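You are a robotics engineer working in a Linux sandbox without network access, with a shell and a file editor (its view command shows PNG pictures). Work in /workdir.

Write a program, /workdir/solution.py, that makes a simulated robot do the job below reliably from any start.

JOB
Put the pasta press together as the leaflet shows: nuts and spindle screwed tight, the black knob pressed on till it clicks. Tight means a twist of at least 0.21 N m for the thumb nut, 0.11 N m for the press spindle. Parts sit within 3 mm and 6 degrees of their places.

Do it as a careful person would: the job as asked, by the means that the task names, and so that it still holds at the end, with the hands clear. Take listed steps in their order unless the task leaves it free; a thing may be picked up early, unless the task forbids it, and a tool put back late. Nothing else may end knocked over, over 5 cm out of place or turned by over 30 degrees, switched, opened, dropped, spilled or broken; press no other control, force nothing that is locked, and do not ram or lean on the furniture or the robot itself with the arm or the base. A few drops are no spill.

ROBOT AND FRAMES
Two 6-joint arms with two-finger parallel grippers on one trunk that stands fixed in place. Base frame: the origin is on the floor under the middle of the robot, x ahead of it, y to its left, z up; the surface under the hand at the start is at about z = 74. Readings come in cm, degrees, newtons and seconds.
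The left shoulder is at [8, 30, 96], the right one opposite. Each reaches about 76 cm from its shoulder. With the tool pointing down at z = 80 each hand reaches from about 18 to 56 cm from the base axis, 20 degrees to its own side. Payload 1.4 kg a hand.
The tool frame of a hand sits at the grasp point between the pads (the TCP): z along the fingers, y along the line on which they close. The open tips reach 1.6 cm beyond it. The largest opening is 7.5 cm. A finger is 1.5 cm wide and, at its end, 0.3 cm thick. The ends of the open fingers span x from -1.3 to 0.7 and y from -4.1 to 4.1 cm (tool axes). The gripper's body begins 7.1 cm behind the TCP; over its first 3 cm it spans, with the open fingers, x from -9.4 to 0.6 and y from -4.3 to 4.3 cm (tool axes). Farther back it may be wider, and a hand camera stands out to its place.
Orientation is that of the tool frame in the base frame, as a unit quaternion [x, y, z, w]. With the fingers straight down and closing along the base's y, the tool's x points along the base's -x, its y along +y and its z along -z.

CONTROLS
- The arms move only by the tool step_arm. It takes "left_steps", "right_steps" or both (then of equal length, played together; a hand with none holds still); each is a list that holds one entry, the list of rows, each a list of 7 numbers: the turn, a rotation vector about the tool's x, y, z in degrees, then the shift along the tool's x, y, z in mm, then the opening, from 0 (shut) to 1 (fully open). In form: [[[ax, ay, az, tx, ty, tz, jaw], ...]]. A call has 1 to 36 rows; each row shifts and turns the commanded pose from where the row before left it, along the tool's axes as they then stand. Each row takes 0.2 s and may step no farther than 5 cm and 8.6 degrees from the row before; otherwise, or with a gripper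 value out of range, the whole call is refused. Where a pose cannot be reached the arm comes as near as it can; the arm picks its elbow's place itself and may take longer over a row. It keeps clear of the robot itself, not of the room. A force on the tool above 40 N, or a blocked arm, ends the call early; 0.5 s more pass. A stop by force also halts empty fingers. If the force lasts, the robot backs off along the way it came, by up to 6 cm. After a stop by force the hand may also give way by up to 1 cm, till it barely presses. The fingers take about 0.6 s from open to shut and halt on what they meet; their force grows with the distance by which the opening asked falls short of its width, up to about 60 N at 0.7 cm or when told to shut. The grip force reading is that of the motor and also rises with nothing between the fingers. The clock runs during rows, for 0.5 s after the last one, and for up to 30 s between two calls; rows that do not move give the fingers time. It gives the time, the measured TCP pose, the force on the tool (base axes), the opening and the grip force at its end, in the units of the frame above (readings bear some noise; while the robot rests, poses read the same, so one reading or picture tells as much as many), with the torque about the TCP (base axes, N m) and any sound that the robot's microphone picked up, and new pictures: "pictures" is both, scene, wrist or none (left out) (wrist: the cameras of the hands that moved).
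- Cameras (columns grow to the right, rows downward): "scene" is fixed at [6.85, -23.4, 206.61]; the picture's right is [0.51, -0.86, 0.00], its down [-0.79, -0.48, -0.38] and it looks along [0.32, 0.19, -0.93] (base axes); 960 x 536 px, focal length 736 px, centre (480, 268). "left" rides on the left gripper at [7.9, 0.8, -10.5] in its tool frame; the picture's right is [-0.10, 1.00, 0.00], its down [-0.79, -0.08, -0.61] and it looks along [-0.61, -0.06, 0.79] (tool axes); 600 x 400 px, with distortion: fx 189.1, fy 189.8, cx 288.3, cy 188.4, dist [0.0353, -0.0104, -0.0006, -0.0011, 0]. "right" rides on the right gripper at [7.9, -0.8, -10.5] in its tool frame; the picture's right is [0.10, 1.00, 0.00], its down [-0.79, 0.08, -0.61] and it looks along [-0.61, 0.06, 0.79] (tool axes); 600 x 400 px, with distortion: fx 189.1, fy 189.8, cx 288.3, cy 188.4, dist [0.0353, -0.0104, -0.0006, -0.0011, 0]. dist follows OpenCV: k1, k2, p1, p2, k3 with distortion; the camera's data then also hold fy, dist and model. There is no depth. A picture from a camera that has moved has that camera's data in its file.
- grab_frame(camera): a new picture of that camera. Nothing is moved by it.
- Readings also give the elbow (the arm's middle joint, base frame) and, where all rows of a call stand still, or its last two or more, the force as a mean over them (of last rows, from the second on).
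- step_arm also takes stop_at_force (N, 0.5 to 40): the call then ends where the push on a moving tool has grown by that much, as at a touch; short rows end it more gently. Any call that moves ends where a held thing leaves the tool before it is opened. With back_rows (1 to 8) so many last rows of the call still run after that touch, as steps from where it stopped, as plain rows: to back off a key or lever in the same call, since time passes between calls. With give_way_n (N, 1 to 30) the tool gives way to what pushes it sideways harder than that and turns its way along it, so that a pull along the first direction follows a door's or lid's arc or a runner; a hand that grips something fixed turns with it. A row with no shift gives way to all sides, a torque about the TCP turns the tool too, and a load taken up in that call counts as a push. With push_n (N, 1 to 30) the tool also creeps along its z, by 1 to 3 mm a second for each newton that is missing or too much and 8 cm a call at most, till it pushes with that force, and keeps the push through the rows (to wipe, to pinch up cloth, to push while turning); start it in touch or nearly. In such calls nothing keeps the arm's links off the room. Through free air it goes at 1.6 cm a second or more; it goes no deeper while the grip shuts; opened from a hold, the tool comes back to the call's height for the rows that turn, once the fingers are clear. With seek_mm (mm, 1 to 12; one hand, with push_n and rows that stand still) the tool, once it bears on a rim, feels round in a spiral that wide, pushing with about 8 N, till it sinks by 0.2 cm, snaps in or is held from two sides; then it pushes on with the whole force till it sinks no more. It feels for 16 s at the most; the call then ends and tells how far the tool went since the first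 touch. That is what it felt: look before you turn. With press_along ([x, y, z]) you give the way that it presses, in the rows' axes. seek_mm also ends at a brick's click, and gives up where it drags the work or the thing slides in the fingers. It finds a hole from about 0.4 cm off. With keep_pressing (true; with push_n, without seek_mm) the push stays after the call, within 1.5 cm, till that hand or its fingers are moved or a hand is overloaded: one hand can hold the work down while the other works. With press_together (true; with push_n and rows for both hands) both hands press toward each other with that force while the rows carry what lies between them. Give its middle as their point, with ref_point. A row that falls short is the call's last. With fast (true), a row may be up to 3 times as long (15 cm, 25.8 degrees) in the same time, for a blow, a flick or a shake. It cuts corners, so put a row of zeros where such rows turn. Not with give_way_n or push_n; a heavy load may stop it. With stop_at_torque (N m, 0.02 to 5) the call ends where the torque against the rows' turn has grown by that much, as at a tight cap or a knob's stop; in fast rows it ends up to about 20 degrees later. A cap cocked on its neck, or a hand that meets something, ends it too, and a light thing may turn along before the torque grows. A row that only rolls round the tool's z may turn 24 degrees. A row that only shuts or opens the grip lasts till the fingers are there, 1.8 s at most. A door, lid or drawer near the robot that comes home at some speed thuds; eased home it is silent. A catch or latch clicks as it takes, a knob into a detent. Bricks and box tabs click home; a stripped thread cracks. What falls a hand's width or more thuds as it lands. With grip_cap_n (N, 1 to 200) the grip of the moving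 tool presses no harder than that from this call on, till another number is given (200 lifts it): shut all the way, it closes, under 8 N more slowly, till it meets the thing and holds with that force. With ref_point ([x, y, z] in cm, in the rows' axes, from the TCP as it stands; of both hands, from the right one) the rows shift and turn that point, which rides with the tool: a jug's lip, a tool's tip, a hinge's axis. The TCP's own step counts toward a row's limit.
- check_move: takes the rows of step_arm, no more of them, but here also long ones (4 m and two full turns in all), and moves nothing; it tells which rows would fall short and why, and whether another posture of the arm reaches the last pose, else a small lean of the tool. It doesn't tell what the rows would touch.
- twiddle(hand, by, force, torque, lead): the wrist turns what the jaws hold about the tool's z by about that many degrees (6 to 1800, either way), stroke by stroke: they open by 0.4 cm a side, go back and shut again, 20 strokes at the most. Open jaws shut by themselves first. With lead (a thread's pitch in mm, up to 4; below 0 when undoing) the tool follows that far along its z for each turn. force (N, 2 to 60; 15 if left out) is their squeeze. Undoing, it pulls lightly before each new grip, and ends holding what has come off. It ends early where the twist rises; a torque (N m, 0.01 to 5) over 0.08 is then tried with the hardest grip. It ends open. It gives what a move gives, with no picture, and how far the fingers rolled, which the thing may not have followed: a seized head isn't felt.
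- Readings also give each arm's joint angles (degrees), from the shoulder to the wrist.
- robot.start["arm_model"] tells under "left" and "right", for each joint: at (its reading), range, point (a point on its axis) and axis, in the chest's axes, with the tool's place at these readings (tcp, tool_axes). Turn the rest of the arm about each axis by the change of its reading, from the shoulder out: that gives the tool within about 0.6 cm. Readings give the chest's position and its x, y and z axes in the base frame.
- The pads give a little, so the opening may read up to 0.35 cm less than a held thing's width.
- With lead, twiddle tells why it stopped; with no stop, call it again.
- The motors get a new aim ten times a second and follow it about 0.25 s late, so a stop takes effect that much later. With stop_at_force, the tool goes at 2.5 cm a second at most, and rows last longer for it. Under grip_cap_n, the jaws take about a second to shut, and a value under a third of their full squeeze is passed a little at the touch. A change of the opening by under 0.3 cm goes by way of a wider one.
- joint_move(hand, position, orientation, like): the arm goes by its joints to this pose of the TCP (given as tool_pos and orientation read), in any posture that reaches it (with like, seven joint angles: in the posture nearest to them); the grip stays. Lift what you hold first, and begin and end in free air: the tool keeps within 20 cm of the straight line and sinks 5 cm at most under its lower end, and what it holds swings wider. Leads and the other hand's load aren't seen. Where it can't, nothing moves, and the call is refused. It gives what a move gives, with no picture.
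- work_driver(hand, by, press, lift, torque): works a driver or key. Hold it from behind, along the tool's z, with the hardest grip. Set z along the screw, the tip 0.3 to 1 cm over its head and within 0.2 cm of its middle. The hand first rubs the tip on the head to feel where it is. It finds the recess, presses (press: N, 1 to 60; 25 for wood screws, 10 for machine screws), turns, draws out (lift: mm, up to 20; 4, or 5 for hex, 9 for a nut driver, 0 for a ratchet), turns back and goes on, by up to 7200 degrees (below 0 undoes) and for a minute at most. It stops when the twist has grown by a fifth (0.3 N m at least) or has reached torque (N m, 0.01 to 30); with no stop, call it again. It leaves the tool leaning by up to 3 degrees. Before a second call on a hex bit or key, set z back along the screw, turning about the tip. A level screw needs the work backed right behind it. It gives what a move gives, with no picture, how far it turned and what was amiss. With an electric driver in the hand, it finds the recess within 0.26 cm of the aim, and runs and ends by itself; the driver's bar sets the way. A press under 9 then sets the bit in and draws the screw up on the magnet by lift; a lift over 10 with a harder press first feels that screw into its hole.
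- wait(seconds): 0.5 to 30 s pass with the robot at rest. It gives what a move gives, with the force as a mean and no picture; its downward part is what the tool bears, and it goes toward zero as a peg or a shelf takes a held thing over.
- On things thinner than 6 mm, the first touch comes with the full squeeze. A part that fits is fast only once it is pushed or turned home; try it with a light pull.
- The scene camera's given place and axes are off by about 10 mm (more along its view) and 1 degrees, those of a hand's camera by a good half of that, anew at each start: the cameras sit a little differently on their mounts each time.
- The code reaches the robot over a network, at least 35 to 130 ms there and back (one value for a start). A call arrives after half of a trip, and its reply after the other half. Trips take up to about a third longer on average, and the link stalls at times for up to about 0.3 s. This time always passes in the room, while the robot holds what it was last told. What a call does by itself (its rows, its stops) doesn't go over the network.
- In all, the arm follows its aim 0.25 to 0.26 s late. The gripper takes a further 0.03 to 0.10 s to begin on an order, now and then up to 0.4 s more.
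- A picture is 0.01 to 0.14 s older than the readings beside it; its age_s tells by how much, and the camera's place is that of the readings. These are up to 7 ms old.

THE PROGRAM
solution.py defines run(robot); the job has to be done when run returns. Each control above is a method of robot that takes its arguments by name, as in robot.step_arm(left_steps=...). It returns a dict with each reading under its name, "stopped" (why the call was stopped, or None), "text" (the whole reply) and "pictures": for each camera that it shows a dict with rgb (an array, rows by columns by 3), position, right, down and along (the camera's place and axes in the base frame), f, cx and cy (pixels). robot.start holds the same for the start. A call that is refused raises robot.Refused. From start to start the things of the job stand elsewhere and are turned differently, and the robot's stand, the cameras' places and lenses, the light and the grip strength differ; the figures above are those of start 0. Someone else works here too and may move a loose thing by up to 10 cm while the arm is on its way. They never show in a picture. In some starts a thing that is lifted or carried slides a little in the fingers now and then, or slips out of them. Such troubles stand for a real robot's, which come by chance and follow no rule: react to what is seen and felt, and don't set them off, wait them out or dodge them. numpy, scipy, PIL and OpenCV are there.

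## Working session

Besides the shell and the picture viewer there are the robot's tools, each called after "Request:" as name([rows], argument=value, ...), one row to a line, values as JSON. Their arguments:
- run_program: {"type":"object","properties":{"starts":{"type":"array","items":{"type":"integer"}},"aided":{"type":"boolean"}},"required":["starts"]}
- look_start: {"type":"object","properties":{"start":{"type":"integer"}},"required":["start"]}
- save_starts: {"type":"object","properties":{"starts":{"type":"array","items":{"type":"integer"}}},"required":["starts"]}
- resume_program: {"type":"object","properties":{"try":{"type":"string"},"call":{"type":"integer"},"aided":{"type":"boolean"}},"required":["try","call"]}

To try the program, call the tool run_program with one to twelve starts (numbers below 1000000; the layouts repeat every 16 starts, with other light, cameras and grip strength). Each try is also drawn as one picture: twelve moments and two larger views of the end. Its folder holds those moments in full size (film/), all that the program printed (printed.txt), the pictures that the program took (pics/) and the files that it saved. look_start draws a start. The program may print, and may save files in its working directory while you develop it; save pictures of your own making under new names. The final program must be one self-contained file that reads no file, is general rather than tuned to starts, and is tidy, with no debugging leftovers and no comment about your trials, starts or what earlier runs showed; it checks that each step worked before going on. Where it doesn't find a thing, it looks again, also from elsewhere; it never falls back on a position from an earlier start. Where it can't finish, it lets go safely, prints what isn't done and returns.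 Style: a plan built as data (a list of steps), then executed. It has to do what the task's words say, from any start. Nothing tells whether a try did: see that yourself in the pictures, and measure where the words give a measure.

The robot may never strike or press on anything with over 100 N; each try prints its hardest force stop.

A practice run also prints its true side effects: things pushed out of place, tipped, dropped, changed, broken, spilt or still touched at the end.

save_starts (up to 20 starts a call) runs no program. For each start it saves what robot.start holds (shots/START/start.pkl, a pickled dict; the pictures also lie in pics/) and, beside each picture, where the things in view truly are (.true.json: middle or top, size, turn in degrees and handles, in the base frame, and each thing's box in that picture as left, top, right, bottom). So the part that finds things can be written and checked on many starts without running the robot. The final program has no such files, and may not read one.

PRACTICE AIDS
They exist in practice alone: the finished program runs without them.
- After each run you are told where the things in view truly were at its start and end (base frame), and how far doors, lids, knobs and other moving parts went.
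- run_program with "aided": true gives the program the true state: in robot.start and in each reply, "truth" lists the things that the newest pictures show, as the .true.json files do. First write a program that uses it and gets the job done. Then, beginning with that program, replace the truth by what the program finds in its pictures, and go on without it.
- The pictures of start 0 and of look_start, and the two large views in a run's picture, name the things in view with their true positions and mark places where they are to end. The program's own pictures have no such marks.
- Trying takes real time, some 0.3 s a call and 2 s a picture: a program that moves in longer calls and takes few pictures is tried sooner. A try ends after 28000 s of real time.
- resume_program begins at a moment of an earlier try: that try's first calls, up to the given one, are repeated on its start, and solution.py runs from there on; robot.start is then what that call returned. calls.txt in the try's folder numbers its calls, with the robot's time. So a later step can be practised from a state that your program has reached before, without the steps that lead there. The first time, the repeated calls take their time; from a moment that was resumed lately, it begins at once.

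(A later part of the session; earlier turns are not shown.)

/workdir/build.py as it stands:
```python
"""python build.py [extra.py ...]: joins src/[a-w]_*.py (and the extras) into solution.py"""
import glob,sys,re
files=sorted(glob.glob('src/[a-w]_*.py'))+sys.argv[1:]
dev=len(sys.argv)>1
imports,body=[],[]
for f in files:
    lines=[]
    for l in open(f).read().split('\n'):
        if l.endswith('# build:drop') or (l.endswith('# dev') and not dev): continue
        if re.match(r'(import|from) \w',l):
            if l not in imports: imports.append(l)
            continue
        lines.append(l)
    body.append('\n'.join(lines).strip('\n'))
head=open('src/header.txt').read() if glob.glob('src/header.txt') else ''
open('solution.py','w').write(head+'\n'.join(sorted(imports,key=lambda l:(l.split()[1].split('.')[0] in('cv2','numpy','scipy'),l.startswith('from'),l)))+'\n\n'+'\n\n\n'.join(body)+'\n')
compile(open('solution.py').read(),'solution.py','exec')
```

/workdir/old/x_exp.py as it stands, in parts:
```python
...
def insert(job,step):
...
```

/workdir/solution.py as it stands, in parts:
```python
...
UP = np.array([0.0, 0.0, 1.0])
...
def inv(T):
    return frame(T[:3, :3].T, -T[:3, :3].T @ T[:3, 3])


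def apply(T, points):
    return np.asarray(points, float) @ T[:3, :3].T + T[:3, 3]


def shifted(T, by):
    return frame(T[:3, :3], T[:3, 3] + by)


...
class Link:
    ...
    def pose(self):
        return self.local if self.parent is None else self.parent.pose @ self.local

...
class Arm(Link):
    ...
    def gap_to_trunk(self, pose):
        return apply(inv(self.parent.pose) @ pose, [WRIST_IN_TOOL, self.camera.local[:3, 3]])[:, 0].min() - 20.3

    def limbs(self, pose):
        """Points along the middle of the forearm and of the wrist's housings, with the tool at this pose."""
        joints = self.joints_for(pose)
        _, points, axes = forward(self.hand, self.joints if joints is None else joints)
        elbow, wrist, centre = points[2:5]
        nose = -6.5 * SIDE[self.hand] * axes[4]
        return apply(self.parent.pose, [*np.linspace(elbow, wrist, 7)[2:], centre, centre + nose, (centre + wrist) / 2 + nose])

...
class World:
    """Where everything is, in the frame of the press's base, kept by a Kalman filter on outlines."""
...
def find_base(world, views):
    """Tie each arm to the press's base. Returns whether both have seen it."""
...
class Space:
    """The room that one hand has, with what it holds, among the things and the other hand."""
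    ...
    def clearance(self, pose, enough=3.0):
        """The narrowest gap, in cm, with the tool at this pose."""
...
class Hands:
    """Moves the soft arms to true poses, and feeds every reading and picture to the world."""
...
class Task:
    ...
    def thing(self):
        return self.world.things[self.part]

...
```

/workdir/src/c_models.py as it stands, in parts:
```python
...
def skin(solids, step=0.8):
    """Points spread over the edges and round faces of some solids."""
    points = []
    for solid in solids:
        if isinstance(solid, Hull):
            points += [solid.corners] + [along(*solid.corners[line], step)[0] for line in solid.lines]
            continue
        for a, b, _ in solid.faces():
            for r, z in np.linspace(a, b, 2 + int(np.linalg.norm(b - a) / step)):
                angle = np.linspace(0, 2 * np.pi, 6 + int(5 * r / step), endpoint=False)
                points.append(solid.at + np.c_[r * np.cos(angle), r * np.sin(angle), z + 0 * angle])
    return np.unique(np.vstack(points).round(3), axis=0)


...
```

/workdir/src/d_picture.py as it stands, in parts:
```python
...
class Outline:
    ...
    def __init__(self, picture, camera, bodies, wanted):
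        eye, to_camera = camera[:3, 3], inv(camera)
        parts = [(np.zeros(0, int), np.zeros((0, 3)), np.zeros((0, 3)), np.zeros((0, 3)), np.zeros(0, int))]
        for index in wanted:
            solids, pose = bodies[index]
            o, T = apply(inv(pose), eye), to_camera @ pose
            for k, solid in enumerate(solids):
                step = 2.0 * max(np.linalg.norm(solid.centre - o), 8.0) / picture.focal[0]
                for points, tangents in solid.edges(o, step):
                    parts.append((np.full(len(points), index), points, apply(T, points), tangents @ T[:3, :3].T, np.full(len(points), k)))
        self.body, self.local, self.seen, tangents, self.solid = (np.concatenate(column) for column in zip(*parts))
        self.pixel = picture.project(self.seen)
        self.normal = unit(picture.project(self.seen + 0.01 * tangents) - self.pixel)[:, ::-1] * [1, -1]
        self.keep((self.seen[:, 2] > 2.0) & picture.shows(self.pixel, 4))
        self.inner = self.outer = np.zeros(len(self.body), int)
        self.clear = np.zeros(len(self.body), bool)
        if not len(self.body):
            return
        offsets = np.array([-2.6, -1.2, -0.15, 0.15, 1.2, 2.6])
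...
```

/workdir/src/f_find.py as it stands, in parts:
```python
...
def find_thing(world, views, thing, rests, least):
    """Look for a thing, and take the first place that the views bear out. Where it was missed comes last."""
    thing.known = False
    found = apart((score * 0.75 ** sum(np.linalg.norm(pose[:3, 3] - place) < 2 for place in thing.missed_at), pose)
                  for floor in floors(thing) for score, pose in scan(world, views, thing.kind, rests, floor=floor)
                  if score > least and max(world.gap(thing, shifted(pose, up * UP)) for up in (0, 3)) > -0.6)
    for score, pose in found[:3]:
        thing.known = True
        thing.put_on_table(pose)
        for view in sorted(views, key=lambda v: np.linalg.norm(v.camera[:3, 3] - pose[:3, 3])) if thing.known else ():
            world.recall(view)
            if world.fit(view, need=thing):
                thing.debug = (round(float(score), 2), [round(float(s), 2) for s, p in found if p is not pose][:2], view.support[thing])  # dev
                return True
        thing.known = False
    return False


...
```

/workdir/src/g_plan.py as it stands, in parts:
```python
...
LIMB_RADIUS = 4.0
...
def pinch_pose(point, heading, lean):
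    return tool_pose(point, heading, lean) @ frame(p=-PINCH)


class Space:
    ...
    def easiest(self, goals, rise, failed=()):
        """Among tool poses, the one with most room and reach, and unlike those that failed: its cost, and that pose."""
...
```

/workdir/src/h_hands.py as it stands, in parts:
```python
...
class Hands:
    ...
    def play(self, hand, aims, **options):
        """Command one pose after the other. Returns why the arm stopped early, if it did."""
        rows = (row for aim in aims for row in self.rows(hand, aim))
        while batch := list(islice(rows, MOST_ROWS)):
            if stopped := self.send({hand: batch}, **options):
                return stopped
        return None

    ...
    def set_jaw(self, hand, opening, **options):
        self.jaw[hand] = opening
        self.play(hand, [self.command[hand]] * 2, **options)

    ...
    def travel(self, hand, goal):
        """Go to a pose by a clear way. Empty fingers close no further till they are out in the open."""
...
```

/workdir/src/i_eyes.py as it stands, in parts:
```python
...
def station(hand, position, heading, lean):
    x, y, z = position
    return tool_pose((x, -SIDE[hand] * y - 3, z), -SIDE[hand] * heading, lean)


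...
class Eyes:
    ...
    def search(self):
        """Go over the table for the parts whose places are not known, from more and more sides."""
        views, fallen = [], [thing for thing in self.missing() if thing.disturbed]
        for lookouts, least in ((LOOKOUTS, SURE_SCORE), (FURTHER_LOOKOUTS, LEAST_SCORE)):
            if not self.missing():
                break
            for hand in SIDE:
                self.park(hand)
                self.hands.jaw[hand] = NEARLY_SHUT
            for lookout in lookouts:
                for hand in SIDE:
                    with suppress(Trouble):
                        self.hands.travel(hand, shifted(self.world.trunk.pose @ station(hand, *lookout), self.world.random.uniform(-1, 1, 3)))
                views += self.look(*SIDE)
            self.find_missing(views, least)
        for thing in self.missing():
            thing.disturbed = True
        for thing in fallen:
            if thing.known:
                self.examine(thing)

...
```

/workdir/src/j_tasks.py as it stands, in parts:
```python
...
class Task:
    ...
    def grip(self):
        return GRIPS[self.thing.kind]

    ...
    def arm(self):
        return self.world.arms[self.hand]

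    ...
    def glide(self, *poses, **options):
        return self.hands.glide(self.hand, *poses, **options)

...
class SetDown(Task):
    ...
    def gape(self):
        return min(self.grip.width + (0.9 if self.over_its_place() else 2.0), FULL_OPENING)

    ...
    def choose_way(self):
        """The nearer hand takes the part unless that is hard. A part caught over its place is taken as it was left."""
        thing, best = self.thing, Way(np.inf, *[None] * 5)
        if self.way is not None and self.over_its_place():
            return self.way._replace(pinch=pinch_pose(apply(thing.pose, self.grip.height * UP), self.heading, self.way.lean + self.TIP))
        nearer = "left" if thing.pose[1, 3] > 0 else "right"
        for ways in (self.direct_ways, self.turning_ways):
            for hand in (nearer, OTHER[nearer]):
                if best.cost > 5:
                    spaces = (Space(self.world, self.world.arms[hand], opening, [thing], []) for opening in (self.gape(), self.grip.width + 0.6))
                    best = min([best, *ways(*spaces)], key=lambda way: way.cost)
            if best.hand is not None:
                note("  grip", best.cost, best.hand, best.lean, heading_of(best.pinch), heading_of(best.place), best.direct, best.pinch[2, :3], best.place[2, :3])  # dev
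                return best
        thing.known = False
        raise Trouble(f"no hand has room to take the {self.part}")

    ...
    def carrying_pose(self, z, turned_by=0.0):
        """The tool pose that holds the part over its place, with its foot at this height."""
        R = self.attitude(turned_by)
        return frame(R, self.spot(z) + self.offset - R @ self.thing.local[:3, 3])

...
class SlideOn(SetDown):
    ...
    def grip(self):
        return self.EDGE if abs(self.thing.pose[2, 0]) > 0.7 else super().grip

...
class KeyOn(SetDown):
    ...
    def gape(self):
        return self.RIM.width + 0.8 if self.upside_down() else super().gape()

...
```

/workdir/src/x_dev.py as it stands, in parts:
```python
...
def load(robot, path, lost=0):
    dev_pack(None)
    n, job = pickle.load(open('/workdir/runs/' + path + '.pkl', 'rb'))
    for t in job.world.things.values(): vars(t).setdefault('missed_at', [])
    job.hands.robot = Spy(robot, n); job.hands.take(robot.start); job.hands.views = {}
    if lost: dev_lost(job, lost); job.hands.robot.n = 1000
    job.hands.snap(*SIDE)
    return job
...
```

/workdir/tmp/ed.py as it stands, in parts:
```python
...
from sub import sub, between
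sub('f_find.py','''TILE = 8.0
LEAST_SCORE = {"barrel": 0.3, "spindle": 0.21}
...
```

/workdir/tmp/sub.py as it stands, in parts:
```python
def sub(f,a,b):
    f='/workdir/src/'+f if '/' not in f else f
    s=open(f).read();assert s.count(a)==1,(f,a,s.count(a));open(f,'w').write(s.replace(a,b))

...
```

```bash
cd /workdir && cat src/h_hands.py; python -m pyflakes solution.py 2>&1 | head
```

```text
from g_plan import *  # build:drop
import re
from contextlib import suppress
from itertools import islice

FULL_OPENING, NEARLY_SHUT = 7.5, 0.2
MOST_ROWS = 36
STIFFNESS = np.array([80.0, 80.0, 80.0, 10.0, 10.0, 10.0])
FRICTION = np.array([0.22, 0.65, 0.33, 0.3, 0.28, 0.27])
QUIVER = FRICTION * [2.2, 1.6, -2.2, -2.4, 2.4, 2.4]
RUN_UP = np.array([0.3, 0.4, 0.4, 0.6, 0.6, 0.6])


class Hands:
    """Moves the soft arms to true poses, and feeds every reading and picture to the world."""

    def __init__(self, robot, world):
        self.robot, self.world, self.views, self.gripped, self.heard = robot, world, {}, {}, ""
        self.drag = {hand: [0.08] for hand in SIDE}
        self.take(robot.start)
        self.jaw = {hand: arm.opening for hand, arm in world.arms.items()}
        self.command = {hand: arm.read for hand, arm in world.arms.items()}
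        self.accepted = dict(self.command)
        for hand, arm in world.arms.items():
            arm.camera.local = inv(arm.read) @ Picture(robot.start["pictures"][hand]).given
            self.views[hand] = View(arm, robot.start["pictures"][hand])

    def take(self, reply):
        self.reply = reply
        for hand, arm in self.world.arms.items():
            read = frame(Rotation.from_quat(reply[hand + "_orientation"]).as_matrix(), reply[hand + "_tool_pos"])
            arm.follow(read, np.delete(reply[hand + "_joint angles"], 2), reply[hand + "_opening"])
        return reply

    def rows(self, hand, aim):
        """The rows that take the commanded pose to an aim, rounded as the robot rounds them."""
        step = untwist(inv(self.command[hand]) @ aim)
        count = 1 + int(max(np.linalg.norm(step[3:]) / 4.5, np.degrees(np.linalg.norm(step[:3])) / 8.0))
        for left in range(count, 0, -1):
            step = untwist(inv(self.command[hand]) @ aim) / left
            degrees, mm = np.degrees(step[:3]).round(2), (10 * step[3:]).round(1)
            self.command[hand] = self.command[hand] @ twist(np.r_[np.radians(degrees), mm / 10])
            yield [*degrees.tolist(), *mm.tolist(), float(np.clip(self.jaw[hand] / FULL_OPENING, 0, 1))]

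    def play(self, hand, aims, **options):
        """Command one pose after the other. Returns why the arm stopped early, if it did."""
        rows = (row for aim in aims for row in self.rows(hand, aim))
        while batch := list(islice(rows, MOST_ROWS)):
            if stopped := self.send({hand: batch}, **options):
                return stopped
        return None

    def send(self, rows, **options):
        """One call of the robot, with rows for one hand or both. Returns why it ended early, if it did."""
        try:
            reply = self.take(self.robot.step_arm(**{hand + "_steps": [rows[hand]] for hand in rows}, **options))
        except self.robot.Refused as refusal:
            self.command = dict(self.accepted)
            raise Trouble(f"a move was refused: {refusal}") from refusal
        self.heard += " ".join(re.findall("heard: .*", reply["text"]))
        stopped = reply["stopped"] or ("a pose was out of reach" if "out of reach" in reply["text"] else None)
        if stopped:
            self.command.update({hand: self.world.arms[hand].read for hand in (SIDE if reply["stopped"] else rows)})
        self.accepted = dict(self.command)
        for hand, arm in self.world.arms.items():
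            for thing in self.world.held(hand):
                if arm.opening < 0.4 * self.gripped[hand]:
                    thing.put(thing.pose, 0, 0)
                    thing.known = False
                    raise Trouble(f"the {thing.kind} slipped out of the fingers")
        if "leant on" in reply["text"]:
            raise Trouble("an arm touched something")
        return stopped

    def hold(self, hand, thing):
        arm = self.world.arms[hand]
        thing.put(thing.pose, 2.0, 0.15, arm.tool)
        thing.known, self.gripped[hand] = True, arm.opening

    def set_jaw(self, hand, opening, **options):
        self.jaw[hand] = opening
        self.play(hand, [self.command[hand]] * 2, **options)

    def snap(self, *hands):
        self.send({hand: list(self.rows(hand, self.command[hand])) for hand in hands}, pictures="wrist")
        self.views.update({hand: View(self.world.arms[hand], self.reply["pictures"][hand]) for hand in hands})
        return [self.views[hand] for hand in hands]

    def aim(self, hand, joints, push=0.0):
        """The command under which the arm rests at these joint angles, bears its load and pushes down with it."""
        tool, points, axes = forward(hand, joints)
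        middle, lift = PINCH, -push
        for thing in self.world.held(hand):
            middle, lift = apply(thing.local, MARK[thing.kind] * UP / 2), WEIGHT[thing.kind] - push
        torque = (np.cross((apply(tool, middle) - points) / 100, lift * UP) * axes).sum(1)
        return forward(hand, joints + np.degrees(torque / STIFFNESS))[0]

    def follow(self, hand, waypoints, pace=3.0, push=0.0, quiver=0.0, **options):
        """Run through joint waypoints at about `pace` cm a row. Friction is met by leading each joint, or by a quiver."""
        corners = np.array([self.world.arms[hand].joints_now()] + list(waypoints))
        fine = np.vstack([corners[:1]] + [np.linspace(a, b, 2 + int(np.abs(b - a).max() / 3))[1:] for a, b in zip(corners, corners[1:])])
        poses = [forward(hand, q)[0] for q in fine]
        steps = np.array([untwist(inv(a) @ b) for a, b in zip(poses, poses[1:])])
        cost = np.maximum(np.linalg.norm(steps[:, 3:], axis=1) / pace, np.degrees(np.linalg.norm(steps[:, :3], axis=1)) / min(6.0, 8 * pace))
        clock = np.r_[0, np.cumsum(cost + 1e-9)]
        times = np.linspace(0, clock[-1], 2 + int(clock[-1]))
        path = np.column_stack([np.interp(times, clock, column) for column in fine.T])
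        drags = [np.zeros(6)]
        for change in np.diff(path, axis=0):
            drags.append(np.clip(drags[-1] + change / 0.15, -1, 1))
        led = path[1:] + FRICTION * drags[1:] * (1 - 0.6 * quiver)
        if quiver:
            led = [q + quiver * (-1) ** k * QUIVER for k, q in enumerate([*led, led[-1], led[-1]])] + [led[-1]]
        return self.play(hand, [self.aim(hand, q, push) for q in led], **options)

    def reach(self, hand, pose):
        joints = self.world.arms[hand].joints_for(pose)
        if joint_margin(joints) < -8:
            raise Trouble(f"the {hand} hand does not reach")
        return joints

    def glide(self, hand, *poses, pace=1.0, **options):
        """Move in straight lines through true poses."""
        waypoints = []
        for a, b in zip((self.world.arms[hand].tool.pose,) + poses, poses):
            step = untwist(inv(a) @ b)
            count = 1 + int(np.linalg.norm(step * [10, 10, 10, 1, 1, 1]))
            waypoints += [self.reach(hand, a @ twist(step * (k + 1) / count)) for k in range(count)]
        return self.follow(hand, waypoints, pace, **options)

    def learn_miss(self, hand, joints, scatter):
        """Allow from now on for how far the tool came to rest off its goal, unless that is its usual scatter."""
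        miss = untwist(inv(forward(hand, joints)[0]) @ self.world.arms[hand].read)
        note("    settle miss", scatter, forward(hand, joints)[0][:3, :3] @ miss[3:] * 10, np.degrees(miss[:3]))  # dev
        size = np.linalg.norm(miss[3:])
        self.command[hand] = self.accepted[hand] = self.command[hand] @ twist(miss * size / (size + scatter))

    def sink_to(self, hand, pose):
        """Come down slowly to a pose in free air, each joint from the side that it keeps when the tool sinks on."""
        goal, near, far = (self.reach(hand, shifted(pose, up * UP)) for up in (0, 0.6, 1.1))
        if not self.follow(hand, [far + np.where(far > goal + 0.02, RUN_UP, -RUN_UP), near, goal], pace=0.18):
            self.learn_miss(hand, goal, scatter=0.15)

    def travel(self, hand, goal):
        """Go to a pose by a clear way. Empty fingers close no further till they are out in the open."""
        arm, jaw = self.world.arms[hand], self.jaw[hand]
        widest = max(arm.opening, jaw)
        for stretch, (waypoints, pace) in enumerate(Space(self.world, arm, widest).route(goal)):
            self.jaw[hand] = widest if stretch == 0 and not self.world.held(hand) else jaw
            if waypoints and (stopped := self.follow(hand, waypoints, pace)):
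                raise Trouble(f"the {hand} hand was stopped on its way: {stopped}")
        self.learn_miss(hand, self.reach(hand, goal), scatter=1.0)
python3.13: No module named pyflakes
```

```bash
cd /workdir && grep -n "hiding\|viewpoint(" src/*.py; grep -n "set_jaw(" src/*.py; python - <<'E'
import sys; sys.path.insert(0,'tmp')
print(open('tmp/sub.py').read())
import ast,re
src=open('solution.py').read()
tree=ast.parse(src)
names=set()
for n in ast.walk(tree):
    if isinstance(n,(ast.FunctionDef,ast.ClassDef)): names.add(n.name)
    if isinstance(n,ast.Name) and isinstance(n.ctx,ast.Store): names.add(n.id)
    if isinstance(n,ast.Attribute) and isinstance(n.ctx,ast.Store): names.add(n.attr)
    if isinstance(n,ast.arg): names.add(n.arg)
print([n for n in names if len(re.findall(r'\b'+n+r'\b',src))<2])
# unused locals
for f in ast.walk(tree):
    if isinstance(f,ast.FunctionDef):
        st={n.id for n in ast.walk(f) if isinstance(n,ast.Name) and isinstance(n.ctx,ast.Store)}|{a.arg for a in f.args.args}
        ld={n.id for n in ast.walk(f) if isinstance(n,ast.Name) and isinstance(n.ctx,ast.Load)}
        u=st-ld-{'_','self'}
        if u: print(f.name,u)
print(max(map(len,src.splitlines())), sum(len(l)>130 for l in src.splitlines()))
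E
```

```text
src/g_plan.py:133:def viewpoint(world, space, picture, targets, eyes, hiding=()):
src/g_plan.py:136:    bodies = [(thing.solids, thing.pose) for thing in world.known()] + list(hiding)
src/i_eyes.py:163:        self.hands.travel(hand, viewpoint(self.world, space, self.hands.views[hand].picture, targets, eyes))
src/i_eyes.py:176:        self.hands.travel(arm.hand, viewpoint(self.world, Space(self.world, arm, 0), picture, points, eyes))
src/h_hands.py:80:    def set_jaw(self, hand, opening, **options):
src/j_tasks.py:59:        self.hands.set_jaw(self.hand, 0.0)
src/j_tasks.py:62:            self.hands.set_jaw(self.hand, self.grip.width + 1.2)
src/j_tasks.py:305:        self.hands.set_jaw(self.hand, self.arm.opening + 0.9)
src/j_tasks.py:499:                self.hands.set_jaw(self.hand, self.grip.width + 1.2)
src/x_dev.py:97:    eyes.hands.set_jaw(task.hand, task.gape()); dev_lost(eyes, index, False); task.glide(shifted(place, -5 * place[:3, 2] + 2 * UP))
src/x_dev.py:109:        self.hands.gripped[self.hand] = 0; self.hands.set_jaw(self.hand, self.arm.opening + 0.8)
src/x_dev.py:111:        self.hands.set_jaw(self.hand, 0.0); raise Trouble('dropped by the harness')
def sub(f,a,b):
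    f='/workdir/src/'+f if '/' not in f else f
    s=open(f).read();assert s.count(a)==1,(f,a,s.count(a));open(f,'w').write(s.replace(a,b))

def between(f,a,b,new):
    f='/workdir/src/'+f; s=open(f).read(); i=s.index(a); j=s.index(b,i) if b else len(s); open(f,'w').write(s[:i]+new+s[j:])

[]
edges {'eye'}
attitude {'turned_by'}
placing_headings {'bearing'}
153 15
```

```bash
cd /workdir && python - <<'E'
import sys; sys.path.insert(0,'tmp')
from sub import sub
sub('g_plan.py',"eyes, hiding=()):","eyes):")
sub('g_plan.py'," + list(hiding)","")
sub('h_hands.py',"def set_jaw(self, hand, opening, **options):","def set_jaw(self, hand, opening):")
sub('h_hands.py',"self.play(hand, [self.command[hand]] * 2, **options)","self.play(hand, [self.command[hand]] * 2)")
sub('f_find.py',"    for score, pose in found[:3]:","    for _, pose in found[:3]:")
sub('f_find.py',"pose[:3, 3])) if thing.known else ():","pose[:3, 3])):")
sub('f_find.py',"thing.debug = (round(float(score), 2), ","thing.debug = ([round(float(s), 2) for s, p in found if p is pose][0], ")
E
python build.py; awk 'length>132{print FILENAME":"FNR": "length" "$0}' solution.py
```

```text
solution.py:322: 133 MARK = {"base": (0, 0, 3.5), "die": (0, 0, 1), "barrel": (0, 0, 8.4), "piston": (0, 0, 1.5), "yoke": (0, 3.2, 1), "nut": (0, 0, 0.8),
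solution.py:431: 138                     parts.append((np.full(len(points), index), points, apply(T, points), tangents @ T[:3, :3].T, np.full(len(points), k)))
solution.py:893: 133     """Slide a part to where the picture is most like its paint inside the outline and least outside: that contrast, and the pose."""
solution.py:995: 134         gap = min(enough, corners[:, 2].min() + 0.9, apply(pose, self.behind_tips)[:, 2].min() - 0.5, limbs[:, 2].min() - LIMB_RADIUS)
solution.py:1005: 134                     near = reach - 2 * points @ solid.centre < (solid.radius + max(gap, 0) + berth) ** 2 - solid.centre @ solid.centre
solution.py:1193: 137         fine = np.vstack([corners[:1]] + [np.linspace(a, b, 2 + int(np.abs(b - a).max() / 3))[1:] for a, b in zip(corners, corners[1:])])
solution.py:1196: 141         cost = np.maximum(np.linalg.norm(steps[:, 3:], axis=1) / pace, np.degrees(np.linalg.norm(steps[:, :3], axis=1)) / min(6.0, 8 * pace))
solution.py:1342: 142                         self.hands.travel(hand, shifted(self.world.trunk.pose @ station(hand, *lookout), self.world.random.uniform(-1, 1, 3)))
solution.py:1575: 141             cost, place = narrow.easiest([pinch_pose(there, heading, lean + self.TIP) for heading in headings], spec.entry - spec.stop + 2.5)
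solution.py:1599: 136             return self.way._replace(pinch=pinch_pose(apply(thing.pose, self.grip.height * UP), self.heading, self.way.lean + self.TIP))
solution.py:1604: 145                     spaces = (Space(self.world, self.world.arms[hand], opening, [thing], []) for opening in (self.gape(), self.grip.width + 0.6))
solution.py:1851: 153             self.glide(self.carrying_pose(self.HEXAGON_TOP + 0.2, min(by + 5, 0)), self.carrying_pose(self.HEXAGON_TOP + 0.2, by), pace=0.18, quiver=0.4)
```

```bash
cd /workdir && python - <<'E'
import sys; sys.path.insert(0,'tmp')
from sub import sub
sub('c_models.py','''"yoke": (0, 3.2, 1), "nut": (0, 0, 0.8),
        "spindle": (0, 0, 7), "stand": (0, 0, 2), "wheel": (0, 0, 0.8), "knob": (0, 0, 1), "leaflet's foot": (1, 0, 3)}''','''"yoke": (0, 3.2, 1),
        "nut": (0, 0, 0.8), "spindle": (0, 0, 7), "stand": (0, 0, 2), "wheel": (0, 0, 0.8), "knob": (0, 0, 1),
        "leaflet's foot": (1, 0, 3)}''')
sub('d_picture.py',"parts.append((np.full(len(points), index), points, apply(T, points), tangents @ T[:3, :3].T, np.full(len(points), k)))","parts.append((np.full(len(points), index), apply(T, points), tangents @ T[:3, :3].T))")
sub('d_picture.py',"parts = [(np.zeros(0, int), np.zeros((0, 3)), np.zeros((0, 3)), np.zeros((0, 3)), np.zeros(0, int))]","parts = [(np.zeros(0, int), np.zeros((0, 3)), np.zeros((0, 3)))]")
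sub('d_picture.py',"for k, solid in enumerate(solids):","for solid in solids:")
sub('d_picture.py',"self.body, self.local, self.seen, tangents, self.solid = ","self.body, self.seen, tangents = ")
sub('f_find.py','"""Slide a part to where the picture is most like its paint inside the outline and least outside: that contrast, and the pose."""','"""Slide a part to where the picture shows most of its paint inside the outline and least outside: contrast and pose."""')
sub('g_plan.py','''apply(pose, self.behind_tips)[:, 2].min() - 0.5, limbs[:, 2].min() - LIMB_RADIUS)
        gap = min(gap, self.arm.gap_to_trunk(pose))''','''apply(pose, self.behind_tips)[:, 2].min() - 0.5)
        gap = min(gap, limbs[:, 2].min() - LIMB_RADIUS, self.arm.gap_to_trunk(pose))''')
sub('g_plan.py','''                    near = reach - 2 * points @ solid.centre < (solid.radius + max(gap, 0) + berth) ** 2 - solid.centre @ solid.centre''','''                    radius = solid.radius + max(gap, 0) + berth
                    near = reach - 2 * points @ solid.centre < radius ** 2 - solid.centre @ solid.centre''')
sub('h_hands.py','''        fine = np.vstack([corners[:1]] + [np.linspace(a, b, 2 + int(np.abs(b - a).max() / 3))[1:] for a, b in zip(corners, corners[1:])])''','''        fine = np.vstack([corners[:1]] + [np.linspace(a, b, 2 + int(np.abs(b - a).max() / 3))[1:]
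                                          for a, b in zip(corners, corners[1:])])''')
sub('h_hands.py','''        cost = np.maximum(np.linalg.norm(steps[:, 3:], axis=1) / pace, np.degrees(np.linalg.norm(steps[:, :3], axis=1)) / min(6.0, 8 * pace))''','''        cost = np.maximum(np.linalg.norm(steps[:, 3:], axis=1) / pace,
                          np.degrees(np.linalg.norm(steps[:, :3], axis=1)) / min(6.0, 8 * pace))''')
sub('i_eyes.py','''                    with suppress(Trouble):
                        self.hands.travel(hand, shifted(self.world.trunk.pose @ station(hand, *lookout), self.world.random.uniform(-1, 1, 3)))''','''                    pose = self.world.trunk.pose @ station(hand, *lookout)
                    with suppress(Trouble):
                        self.hands.travel(hand, shifted(pose, self.world.random.uniform(-1, 1, 3)))''')
sub('j_tasks.py','''            cost, place = narrow.easiest([pinch_pose(there, heading, lean + self.TIP) for heading in headings], spec.entry - spec.stop + 2.5)''','''            places = [pinch_pose(there, heading, lean + self.TIP) for heading in headings]
            cost, place = narrow.easiest(places, spec.entry - spec.stop + 2.5)''')
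sub('j_tasks.py','''            return self.way._replace(pinch=pinch_pose(apply(thing.pose, self.grip.height * UP), self.heading, self.way.lean + self.TIP))''','''            point = apply(thing.pose, self.grip.height * UP)
            return self.way._replace(pinch=pinch_pose(point, self.heading, self.way.lean + self.TIP))''')
sub('j_tasks.py','''        nearer = "left" if thing.pose[1, 3] > 0 else "right"
''','''        nearer, openings = "left" if thing.pose[1, 3] > 0 else "right", (self.gape(), self.grip.width + 0.6)
''')
sub('j_tasks.py',"for opening in (self.gape(), self.grip.width + 0.6))","for opening in openings)")
sub('j_tasks.py','''            self.glide(self.carrying_pose(self.HEXAGON_TOP + 0.2, min(by + 5, 0)), self.carrying_pose(self.HEXAGON_TOP + 0.2, by), pace=0.18, quiver=0.4)''','''            self.glide(*(self.carrying_pose(self.HEXAGON_TOP + 0.2, a) for a in (min(by + 5, 0), by)), pace=0.18, quiver=0.4)''')
E
grep -n "outline\.local\|outline\.solid\|\.solid\b" src/*.py; python build.py;  awk 'length>132{print FILENAME":"FNR": "length}' solution.py; grep -n -E "note\(|dev_|debug|# dev" solution.py; python -c "import solution; print(len(solution.PLAN))"; cp solution.py old/solution_043.py; rm -rf old/src_043; cp -r src old/src_043
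```

```text
16
```

```bash
cd /workdir && export OMP_NUM_THREADS=1 && python - <<'E'
import pickle, numpy as np
import solution as m
class R: pass
r=R(); r.start=pickle.load(open('shots/3/start.pkl','rb'))
w=m.World(m.THINGS); h=m.Hands(r,w)
print(m.find_base(w,list(h.views.values())), m.inv(w.trunk.pose)[:3,3])
s=m.Space(w,w.arms['left'],7.5); print(s.clearance(w.arms['left'].tool.pose))
E
```

```text
True [50.8794041  -4.10643551 74.10620787]
3.0
```

Request:
run_program(starts=[88,89,90,91,92,93,94,95,96,97,98,99])

```text
start 88: the program ran to its end; ended at 1741 s after 732 calls; force stops 0; side effects: none; picture: runs/043_start88/film.png
truly, at the start (base frame, cm): pasta die middle [36.5, 6.2, 75.0], turned -103.0 degrees; press barrel middle [44.4, 29.9, 78.2], turned -91.0 degrees; press piston middle [40.9, 17.4, 76.1], turned -67.0 degrees; press yoke middle [37.4, -26.3, 75.1], turned -87.0 degrees; hand wheel middle [57.6, -27.4, 75.1], turned -99.0 degrees; thumb nut middle [59.7, 6.4, 74.8], turned -122.0 degrees; thumb nut middle [48.8, -23.5, 74.8], turned -108.0 degrees; press spindle middle [48.5, -38.0, 80.3], turned -90.0 degrees; spindle knob middle [57.7, 15.3, 75.0], turned -74.0 degrees; leaflet middle [76.7, -13.7, 87.3], turned -85.0 degrees
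truly, at the end (base frame, cm): press barrel middle [50.0, -5.0, 83.9], turned -91.0 degrees; press yoke middle [50.0, -5.1, 89.3], turned -90.0 degrees; hand wheel middle [50.1, -5.1, 94.2], turned -50.0 degrees; thumb nut middle [50.0, 0.2, 90.8], turned -156.0 degrees; thumb nut middle [50.0, -10.2, 90.8], turned -140.0 degrees; press spindle middle [50.0, -5.1, 90.9], turned -50.0 degrees; spindle knob middle [50.0, -5.1, 96.5], turned -108.0 degrees
Trouble in the step 'put the wheel on the spindle': the wheel slipped out of the fingers.
The pasta press is put together.

start 89: the program ran to its end; ended at 1909 s after 797 calls; force stops 0; side effects: none; picture: runs/043_start89/film.png
truly, at the start (base frame, cm): pasta die middle [48.5, 10.4, 75.0], turned -78.0 degrees; press barrel middle [59.4, 22.3, 78.2], turned -88.0 degrees; press piston middle [47.1, 19.9, 76.1], turned -60.0 degrees; press yoke middle [43.6, -23.9, 75.1], turned -101.0 degrees; hand wheel middle [55.7, -27.5, 75.1], turned -85.0 degrees; thumb nut middle [59.2, 5.1, 74.8], turned -99.0 degrees; thumb nut middle [51.3, -17.9, 74.8], turned -98.0 degrees; spindle knob middle [54.7, 15.9, 75.0], turned -107.0 degrees; leaflet middle [72.9, -9.1, 87.3], turned -88.0 degrees
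truly, at the end (base frame, cm): press barrel middle [50.0, -5.0, 83.9], turned -78.0 degrees; press piston middle [49.9, -5.0, 83.1], turned -45.0 degrees; press yoke middle [50.0, -5.1, 89.3], turned -90.0 degrees; hand wheel middle [50.0, -5.1, 94.2], turned -46.0 degrees; thumb nut middle [50.0, 0.2, 90.8], turned -91.0 degrees; thumb nut middle [50.0, -10.2, 90.8], turned -135.0 degrees; press spindle middle [50.0, -5.1, 90.9], turned -45.0 degrees; spindle knob middle [50.0, -5.1, 96.5], turned -142.0 degrees
Trouble in the step 'set the left nut on its post': the fingers do not get down to the left nut.
Trouble in the step 'put the wheel on the spindle': the wheel slipped out of the fingers.
Trouble in the step 'put the wheel on the spindle': the right hand was stopped on its way: stopped in row 1 (right hand): the held thing left the tool; the commanded pose is now the measured one.
The pasta press is put together.

start 90: the program ran to its end; ended at 2004 s after 839 calls; force stops 0; side effects: none; picture: runs/043_start90/film.png
truly, at the start (base frame, cm): pasta die middle [40.7, 9.2, 75.0], turned -124.0 degrees; press barrel middle [56.2, 23.9, 78.2], turned -76.0 degrees; press piston middle [49.6, 10.5, 76.1], turned -93.0 degrees; press yoke middle [44.3, -25.9, 75.1], turned -122.0 degrees; hand wheel middle [57.0, -26.9, 75.1], turned -92.0 degrees; thumb nut middle [56.0, 9.5, 74.8], turned -75.0 degrees; thumb nut middle [62.9, -12.7, 74.8], turned -76.0 degrees; press spindle middle [48.5, -38.0, 80.3], turned -90.0 degrees; spindle knob middle [57.5, 17.8, 75.0], turned -86.0 degrees
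truly, at the end (base frame, cm): press barrel middle [50.1, -5.0, 83.9], turned -72.0 degrees; press piston middle [50.1, -5.1, 83.1], turned -67.0 degrees; press yoke middle [50.0, -5.1, 89.3], turned -90.0 degrees; hand wheel middle [50.0, -5.0, 94.2], turned -45.0 degrees; thumb nut middle [50.0, 0.2, 90.8], turned -136.0 degrees; thumb nut middle [50.0, -10.2, 90.8], turned -93.0 degrees; press spindle middle [50.0, -5.1, 90.9], turned -45.0 degrees; spindle knob middle [50.0, -5.1, 96.5], turned -142.0 degrees
Trouble in the step 'lay the die in the base': the die slipped out of the fingers.
Trouble in the step 'press the knob on': the knob slipped out of the fingers.
Trouble in the step 'press the knob on': the left hand was stopped on its way: stopped in row 1 (left hand): the held thing left the tool; the commanded pose is now the measured one.
The pasta press is put together.

start 91: the program ran to its end; ended at 1824 s after 768 calls; force stops 0; side effects: none; picture: runs/043_start91/film.png
truly, at the start (base frame, cm): pasta die middle [38.8, -0.3, 75.0], turned -107.0 degrees; press barrel middle [65.3, 12.9, 78.2], turned -109.0 degrees; press piston middle [46.3, 19.4, 76.1], turned -114.0 degrees; press yoke middle [35.2, -24.8, 75.1], turned -90.0 degrees; hand wheel middle [58.5, -31.8, 75.1], turned -92.0 degrees; thumb nut middle [58.0, 7.9, 74.8], turned -125.0 degrees; thumb nut middle [52.4, -23.8, 74.8], turned -83.0 degrees; press spindle middle [48.5, -38.0, 80.3], turned -90.0 degrees; spindle knob middle [58.2, 18.4, 75.0], turned -128.0 degrees
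truly, at the end (base frame, cm): press barrel middle [50.1, -5.1, 83.9], turned -94.0 degrees; press piston middle [50.1, -5.1, 83.1], turned -100.0 degrees; press yoke middle [50.0, -4.9, 89.3], turned -90.0 degrees; hand wheel middle [50.0, -4.9, 94.2], turned -52.0 degrees; thumb nut middle [50.0, 0.2, 90.8], turned -162.0 degrees; thumb nut middle [50.0, -10.2, 90.8], turned -114.0 degrees; press spindle middle [50.0, -4.9, 90.9], turned -51.0 degrees; spindle knob middle [50.0, -4.9, 96.5], turned -142.0 degrees
The pasta press is put together.

start 92: the program ran to its end; ended at 1848 s after 774 calls; force stops 0; side effects: none; picture: runs/043_start92/film.png
truly, at the start (base frame, cm): pasta die middle [48.4, 9.1, 75.0], turned -66.0 degrees; press barrel middle [64.7, 15.6, 78.2], turned -129.0 degrees; press piston middle [42.7, 18.5, 76.1], turned -99.0 degrees; press yoke middle [43.6, -23.4, 75.1], turned -73.0 degrees; hand wheel middle [57.8, -28.4, 75.1], turned -98.0 degrees; thumb nut middle [56.1, 9.1, 74.8], turned -87.0 degrees; thumb nut middle [55.4, -18.7, 74.8], turned -74.0 degrees; press spindle middle [48.5, -38.0, 80.3], turned -90.0 degrees; spindle knob middle [57.5, 14.9, 75.0], turned -64.0 degrees
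truly, at the end (base frame, cm): press barrel middle [50.1, -5.0, 83.9], turned -114.0 degrees; press piston middle [50.0, -5.0, 83.1], turned -83.0 degrees; press yoke middle [49.9, -5.0, 89.3], turned -90.0 degrees; hand wheel middle [50.0, -5.0, 94.2], turned -51.0 degrees; thumb nut middle [50.0, 0.2, 90.8], turned -120.0 degrees; thumb nut middle [50.0, -10.2, 90.8], turned -118.0 degrees; press spindle middle [49.9, -5.0, 90.9], turned -51.0 degrees; spindle knob middle [49.9, -5.0, 96.5], turned -77.0 degrees
Trouble in the step 'set the right nut on its post': the nut slipped out of the fingers.
The pasta press is put together.

start 93: the program ran to its end; ended at 1844 s after 781 calls; force stops 0; side effects: none; picture: runs/043_start93/film.png
truly, at the start (base frame, cm): pasta die middle [47.1, 15.0, 75.0], turned -90.0 degrees; press barrel middle [48.6, 33.0, 78.2], turned -77.0 degrees; press piston middle [38.8, 11.6, 76.1], turned -80.0 degrees; press yoke middle [33.5, -15.4, 75.1], turned -106.0 degrees; hand wheel middle [44.7, -18.9, 75.1], turned -101.0 degrees; thumb nut middle [58.8, 11.0, 74.8], turned -66.0 degrees; thumb nut middle [53.7, -14.7, 74.8], turned -92.0 degrees; press spindle middle [48.5, -33.0, 80.3], turned -90.0 degrees; spindle knob middle [65.7, 20.5, 75.0], turned -100.0 degrees
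truly, at the end (base frame, cm): press barrel middle [50.0, 0.0, 83.9], turned -83.0 degrees; press piston middle [50.0, 0.0, 83.1], turned -50.0 degrees; press yoke middle [50.0, -0.1, 89.3], turned -90.0 degrees; hand wheel middle [50.0, -0.1, 94.2], turned -49.0 degrees; thumb nut middle [50.0, 5.2, 90.8], turned -90.0 degrees; thumb nut middle [50.0, -5.2, 90.8], turned -141.0 degrees; press spindle middle [50.0, -0.1, 90.9], turned -48.0 degrees; spindle knob middle [50.0, -0.1, 96.5], turned -114.0 degrees
The pasta press is put together.

start 94: the program ran to its end; ended at 2268 s after 884 calls; force stops 0; side effects: none; picture: runs/043_start94/film.png
truly, at the start (base frame, cm): pasta die middle [34.8, -0.8, 75.0], turned -70.0 degrees; press barrel middle [58.6, 27.7, 78.2], turned -62.0 degrees; press piston middle [42.0, 19.1, 76.1], turned -56.0 degrees; press yoke middle [39.9, -27.5, 75.1], turned -127.0 degrees; hand wheel middle [63.6, -17.0, 75.1], turned -57.0 degrees; thumb nut middle [44.6, 12.1, 74.8], turned -86.0 degrees; thumb nut middle [51.6, -23.6, 74.8], turned -108.0 degrees; spindle knob middle [53.3, 12.4, 75.0], turned -109.0 degrees
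truly, at the end (base frame, cm): press barrel middle [50.0, -5.0, 83.9], turned -57.0 degrees; press piston middle [50.0, -4.9, 83.1], turned -41.0 degrees; press yoke middle [50.0, -5.1, 89.3], turned -90.0 degrees; hand wheel middle [50.0, -5.1, 94.2], turned -14.0 degrees; thumb nut middle [50.0, 0.2, 90.8], turned -165.0 degrees; thumb nut middle [50.0, -10.2, 90.8], turned -139.0 degrees; press spindle middle [50.0, -5.1, 90.9], turned -14.0 degrees; spindle knob middle [50.0, -5.1, 96.5], turned -137.0 degrees
Trouble in the step 'set the spindle in the yoke': the spindle sticks on its way down.
Trouble in the step 'set the spindle in the yoke': the spindle sticks on its way down.
Trouble in the step 'set the spindle in the yoke': the spindle does not rest in its place.
The pasta press is put together.

start 95: the program ran to its end; ended at 1876 s after 797 calls; force stops 0; side effects: none; picture: runs/043_start95/film.png
truly, at the start (base frame, cm): pasta die middle [39.0, 11.7, 75.0], turned -116.0 degrees; press barrel middle [45.5, 29.5, 78.2], turned -79.0 degrees; press piston middle [47.2, 10.7, 76.1], turned -84.0 degrees; press yoke middle [41.6, -17.3, 75.1], turned -78.0 degrees; hand wheel middle [54.5, -28.5, 75.1], turned -92.0 degrees; thumb nut middle [54.6, 11.4, 74.8], turned -98.0 degrees; thumb nut middle [54.2, -19.7, 74.8], turned -70.0 degrees; press spindle middle [48.5, -38.0, 80.3], turned -90.0 degrees; spindle knob middle [52.4, 16.8, 75.0], turned -70.0 degrees; leaflet middle [78.6, -14.9, 87.3], turned -70.0 degrees
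truly, at the end (base frame, cm): press barrel middle [50.1, -5.0, 83.9], turned -79.0 degrees; press yoke middle [50.0, -5.0, 89.3], turned -90.0 degrees; hand wheel middle [49.9, -5.1, 94.2], turned -50.0 degrees; thumb nut middle [50.0, 0.2, 90.8], turned -150.0 degrees; thumb nut middle [50.0, -10.2, 90.8], turned -140.0 degrees; press spindle middle [50.0, -5.0, 90.9], turned -50.0 degrees; spindle knob middle [50.0, -5.0, 96.5], turned -104.0 degrees
Trouble in the step 'set the right nut on its post': the wheel is not seen where it was.
The pasta press is put together.

start 96: the program ran to its end; ended at 1828 s after 795 calls; force stops 0; side effects: none; picture: runs/043_start96/film.png
truly, at the start (base frame, cm): pasta die middle [46.3, 8.3, 75.0], turned -73.0 degrees; press barrel middle [49.3, 30.2, 78.2], turned -82.0 degrees; press piston middle [48.1, 21.6, 76.1], turned -118.0 degrees; press yoke middle [35.6, -16.2, 75.1], turned -106.0 degrees; hand wheel middle [62.2, -25.4, 75.1], turned -97.0 degrees; thumb nut middle [59.5, -0.5, 74.8], turned -76.0 degrees; thumb nut middle [51.2, -18.8, 74.8], turned -97.0 degrees; press spindle middle [48.5, -38.0, 80.3], turned -90.0 degrees; spindle knob middle [51.8, 15.3, 75.0], turned -99.0 degrees; leaflet middle [74.7, 5.3, 87.3], turned -95.0 degrees
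truly, at the end (base frame, cm): press barrel middle [50.0, -5.0, 83.9], turned -83.0 degrees; press yoke middle [50.0, -5.1, 89.3], turned -90.0 degrees; hand wheel middle [50.0, -5.0, 94.2], turned -46.0 degrees; thumb nut middle [50.0, 0.2, 90.8], turned -96.0 degrees; thumb nut middle [50.0, -10.2, 90.8], turned -124.0 degrees; press spindle middle [50.0, -5.1, 90.9], turned -46.0 degrees; spindle knob middle [50.0, -5.1, 96.5], turned -128.0 degrees; leaflet middle [74.7, 5.3, 87.3], turned -95.0 degrees
Trouble in the step 'set the left nut on its post': the fingers do not get down to the left nut.
The pasta press is put together.

start 97: the program ran to its end; ended at 1760 s after 759 calls; force stops 0; side effects: none; picture: runs/043_start97/film.png
truly, at the start (base frame, cm): pasta die middle [34.7, -0.3, 75.0], turned -82.0 degrees; press barrel middle [39.7, 27.7, 78.2], turned -124.0 degrees; press piston middle [48.6, 21.4, 76.1], turned -98.0 degrees; press yoke middle [35.7, -13.5, 75.1], turned -71.0 degrees; hand wheel middle [43.4, -27.5, 75.1], turned -89.0 degrees; thumb nut middle [41.1, 8.5, 74.8], turned -125.0 degrees; thumb nut middle [51.6, -19.6, 74.8], turned -77.0 degrees; spindle knob middle [47.6, 7.3, 75.0], turned -81.0 degrees; leaflet middle [73.9, -0.5, 87.3], turned -86.0 degrees
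truly, at the end (base frame, cm): press barrel middle [50.1, -5.1, 83.9], turned -174.0 degrees; press yoke middle [50.0, -5.1, 89.3], turned -90.0 degrees; hand wheel middle [50.0, -5.1, 94.2], turned -45.0 degrees; thumb nut middle [50.0, 0.2, 90.8], turned -162.0 degrees; thumb nut middle [50.0, -10.2, 90.8], turned -110.0 degrees; press spindle middle [50.0, -5.1, 90.9], turned -45.0 degrees; spindle knob middle [50.0, -5.1, 96.5], turned -75.0 degrees
The pasta press is put together.

start 98: the program ran to its end; ended at 1839 s after 773 calls; force stops 0; side effects: none; picture: runs/043_start98/film.png
truly, at the start (base frame, cm): pasta die middle [33.2, 1.4, 75.0], turned -78.0 degrees; press barrel middle [39.7, 27.3, 78.2], turned -90.0 degrees; press piston middle [47.0, 21.2, 76.1], turned -108.0 degrees; press yoke middle [40.5, -18.4, 75.1], turned -72.0 degrees; hand wheel middle [63.5, -19.1, 75.1], turned -102.0 degrees; thumb nut middle [61.3, 6.2, 74.8], turned -121.0 degrees; thumb nut middle [50.5, -23.2, 74.8], turned -83.0 degrees; spindle knob middle [43.3, 10.2, 75.0], turned -113.0 degrees
truly, at the end (base frame, cm): press barrel middle [50.1, -5.0, 83.9], turned -139.0 degrees; press yoke middle [50.0, -5.0, 89.3], turned -90.0 degrees; hand wheel middle [50.0, -5.0, 94.2], turned -106.0 degrees; thumb nut middle [50.0, 0.2, 90.8], turned -160.0 degrees; thumb nut middle [50.0, -10.2, 90.8], turned -113.0 degrees; press spindle middle [50.0, -5.0, 90.9], turned -46.0 degrees; spindle knob middle [50.0, -5.0, 96.5], turned -111.0 degrees
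Trouble in the step 'put the piston in the barrel': the piston is not seen where it was.
The pasta press is put together.

start 99: the program ran to its end; ended at 1853 s after 788 calls; force stops 0; side effects: none; picture: runs/043_start99/film.png
truly, at the start (base frame, cm): pasta die middle [44.1, 11.9, 75.0], turned -81.0 degrees; press barrel middle [62.6, 23.3, 78.2], turned -127.0 degrees; press piston middle [35.8, 13.3, 76.1], turned -86.0 degrees; press yoke middle [41.7, -23.8, 75.1], turned -119.0 degrees; hand wheel middle [53.6, -27.6, 75.1], turned -81.0 degrees; thumb nut middle [58.2, 10.8, 74.8], turned -76.0 degrees; thumb nut middle [50.3, -18.9, 74.8], turned -97.0 degrees; spindle knob middle [45.4, 19.6, 75.0], turned -88.0 degrees; leaflet middle [75.6, -14.9, 87.3], turned -100.0 degrees
truly, at the end (base frame, cm): press barrel middle [50.0, -5.1, 83.9], turned -122.0 degrees; press piston middle [50.0, -5.1, 83.1], turned -55.0 degrees; press yoke middle [50.0, -5.0, 89.3], turned -90.0 degrees; hand wheel middle [50.1, -5.0, 94.2], turned -52.0 degrees; thumb nut middle [50.0, 0.2, 90.8], turned -112.0 degrees; thumb nut middle [50.0, -10.2, 90.8], turned -135.0 degrees; press spindle middle [50.0, -5.0, 90.9], turned -51.0 degrees; spindle knob middle [50.0, -5.0, 96.5], turned -101.0 degrees
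The pasta press is put together.
```

```bash
cd /workdir; ls runs/043_start94 runs/043_start94/film | head -40; ls runs/043_start94/pics | wc -l; cat runs/043_start94/printed.txt; sed -n 1,12p runs/043_start94/calls.txt | cut -c1-250; cat tmp/mo.py
```

```text
runs/043_start94:
calls.txt
film
film.png
pics
printed.txt
solution.py

runs/043_start94/film:
00_0s.png
01_73s.png
02_125s.png
03_198s.png
04_313s.png
05_486s.png
06_790s.png
07_985s.png
08_1214s.png
09_1503s.png
10_1853s.png
11_2268s.png
594
Trouble in the step 'set the spindle in the yoke': the spindle sticks on its way down.
Trouble in the step 'set the spindle in the yoke': the spindle sticks on its way down.
Trouble in the step 'set the spindle in the yoke': the spindle does not rest in its place.
The pasta press is put together.
1 1.7 s step_arm
2 3.1 s step_arm
3 4.1 s step_arm
4 5.8 s step_arm
5 7.4 s step_arm
6 8.4 s step_arm
7 9.9 s step_arm
8 11.3 s step_arm
9 12.9 s step_arm
10 44.2 s step_arm
11 47.5 s step_arm
12 48.5 s step_arm
"""mo.py run:name ... -> tmp/a.png montage of overlay pictures (2 per row); name may have @x,y,w crop"""
import sys,cv2,glob,numpy as np
ims=[]
for a in sys.argv[1:]:
    run,n=a.split(':'); crop=None
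    if '@' in n: n,c=n.split('@'); crop=list(map(int,c.split(',')))
    f=f'/workdir/runs/{run}/'+(n if '.' in n else f'o{int(n[:-1]):04d}{n[-1]}.jpg'); im=cv2.imread(glob.glob(f)[0])
    if crop: x,y,w=crop; im=im[max(y-w//3,0):y+w//3,max(x-w//2,0):x+w//2]
    im=cv2.resize(im,(780,520),interpolation=cv2.INTER_AREA if im.shape[1]>780 else cv2.INTER_CUBIC); cv2.putText(im,a,(5,18),0,.55,(0,255,255),1); ims.append(im)
if len(ims)%2: ims.append(ims[0]*0)
cv2.imwrite('/workdir/tmp/a.png',np.vstack([np.hstack(ims[i:i+2]) for i in range(0,len(ims),2)]))
```

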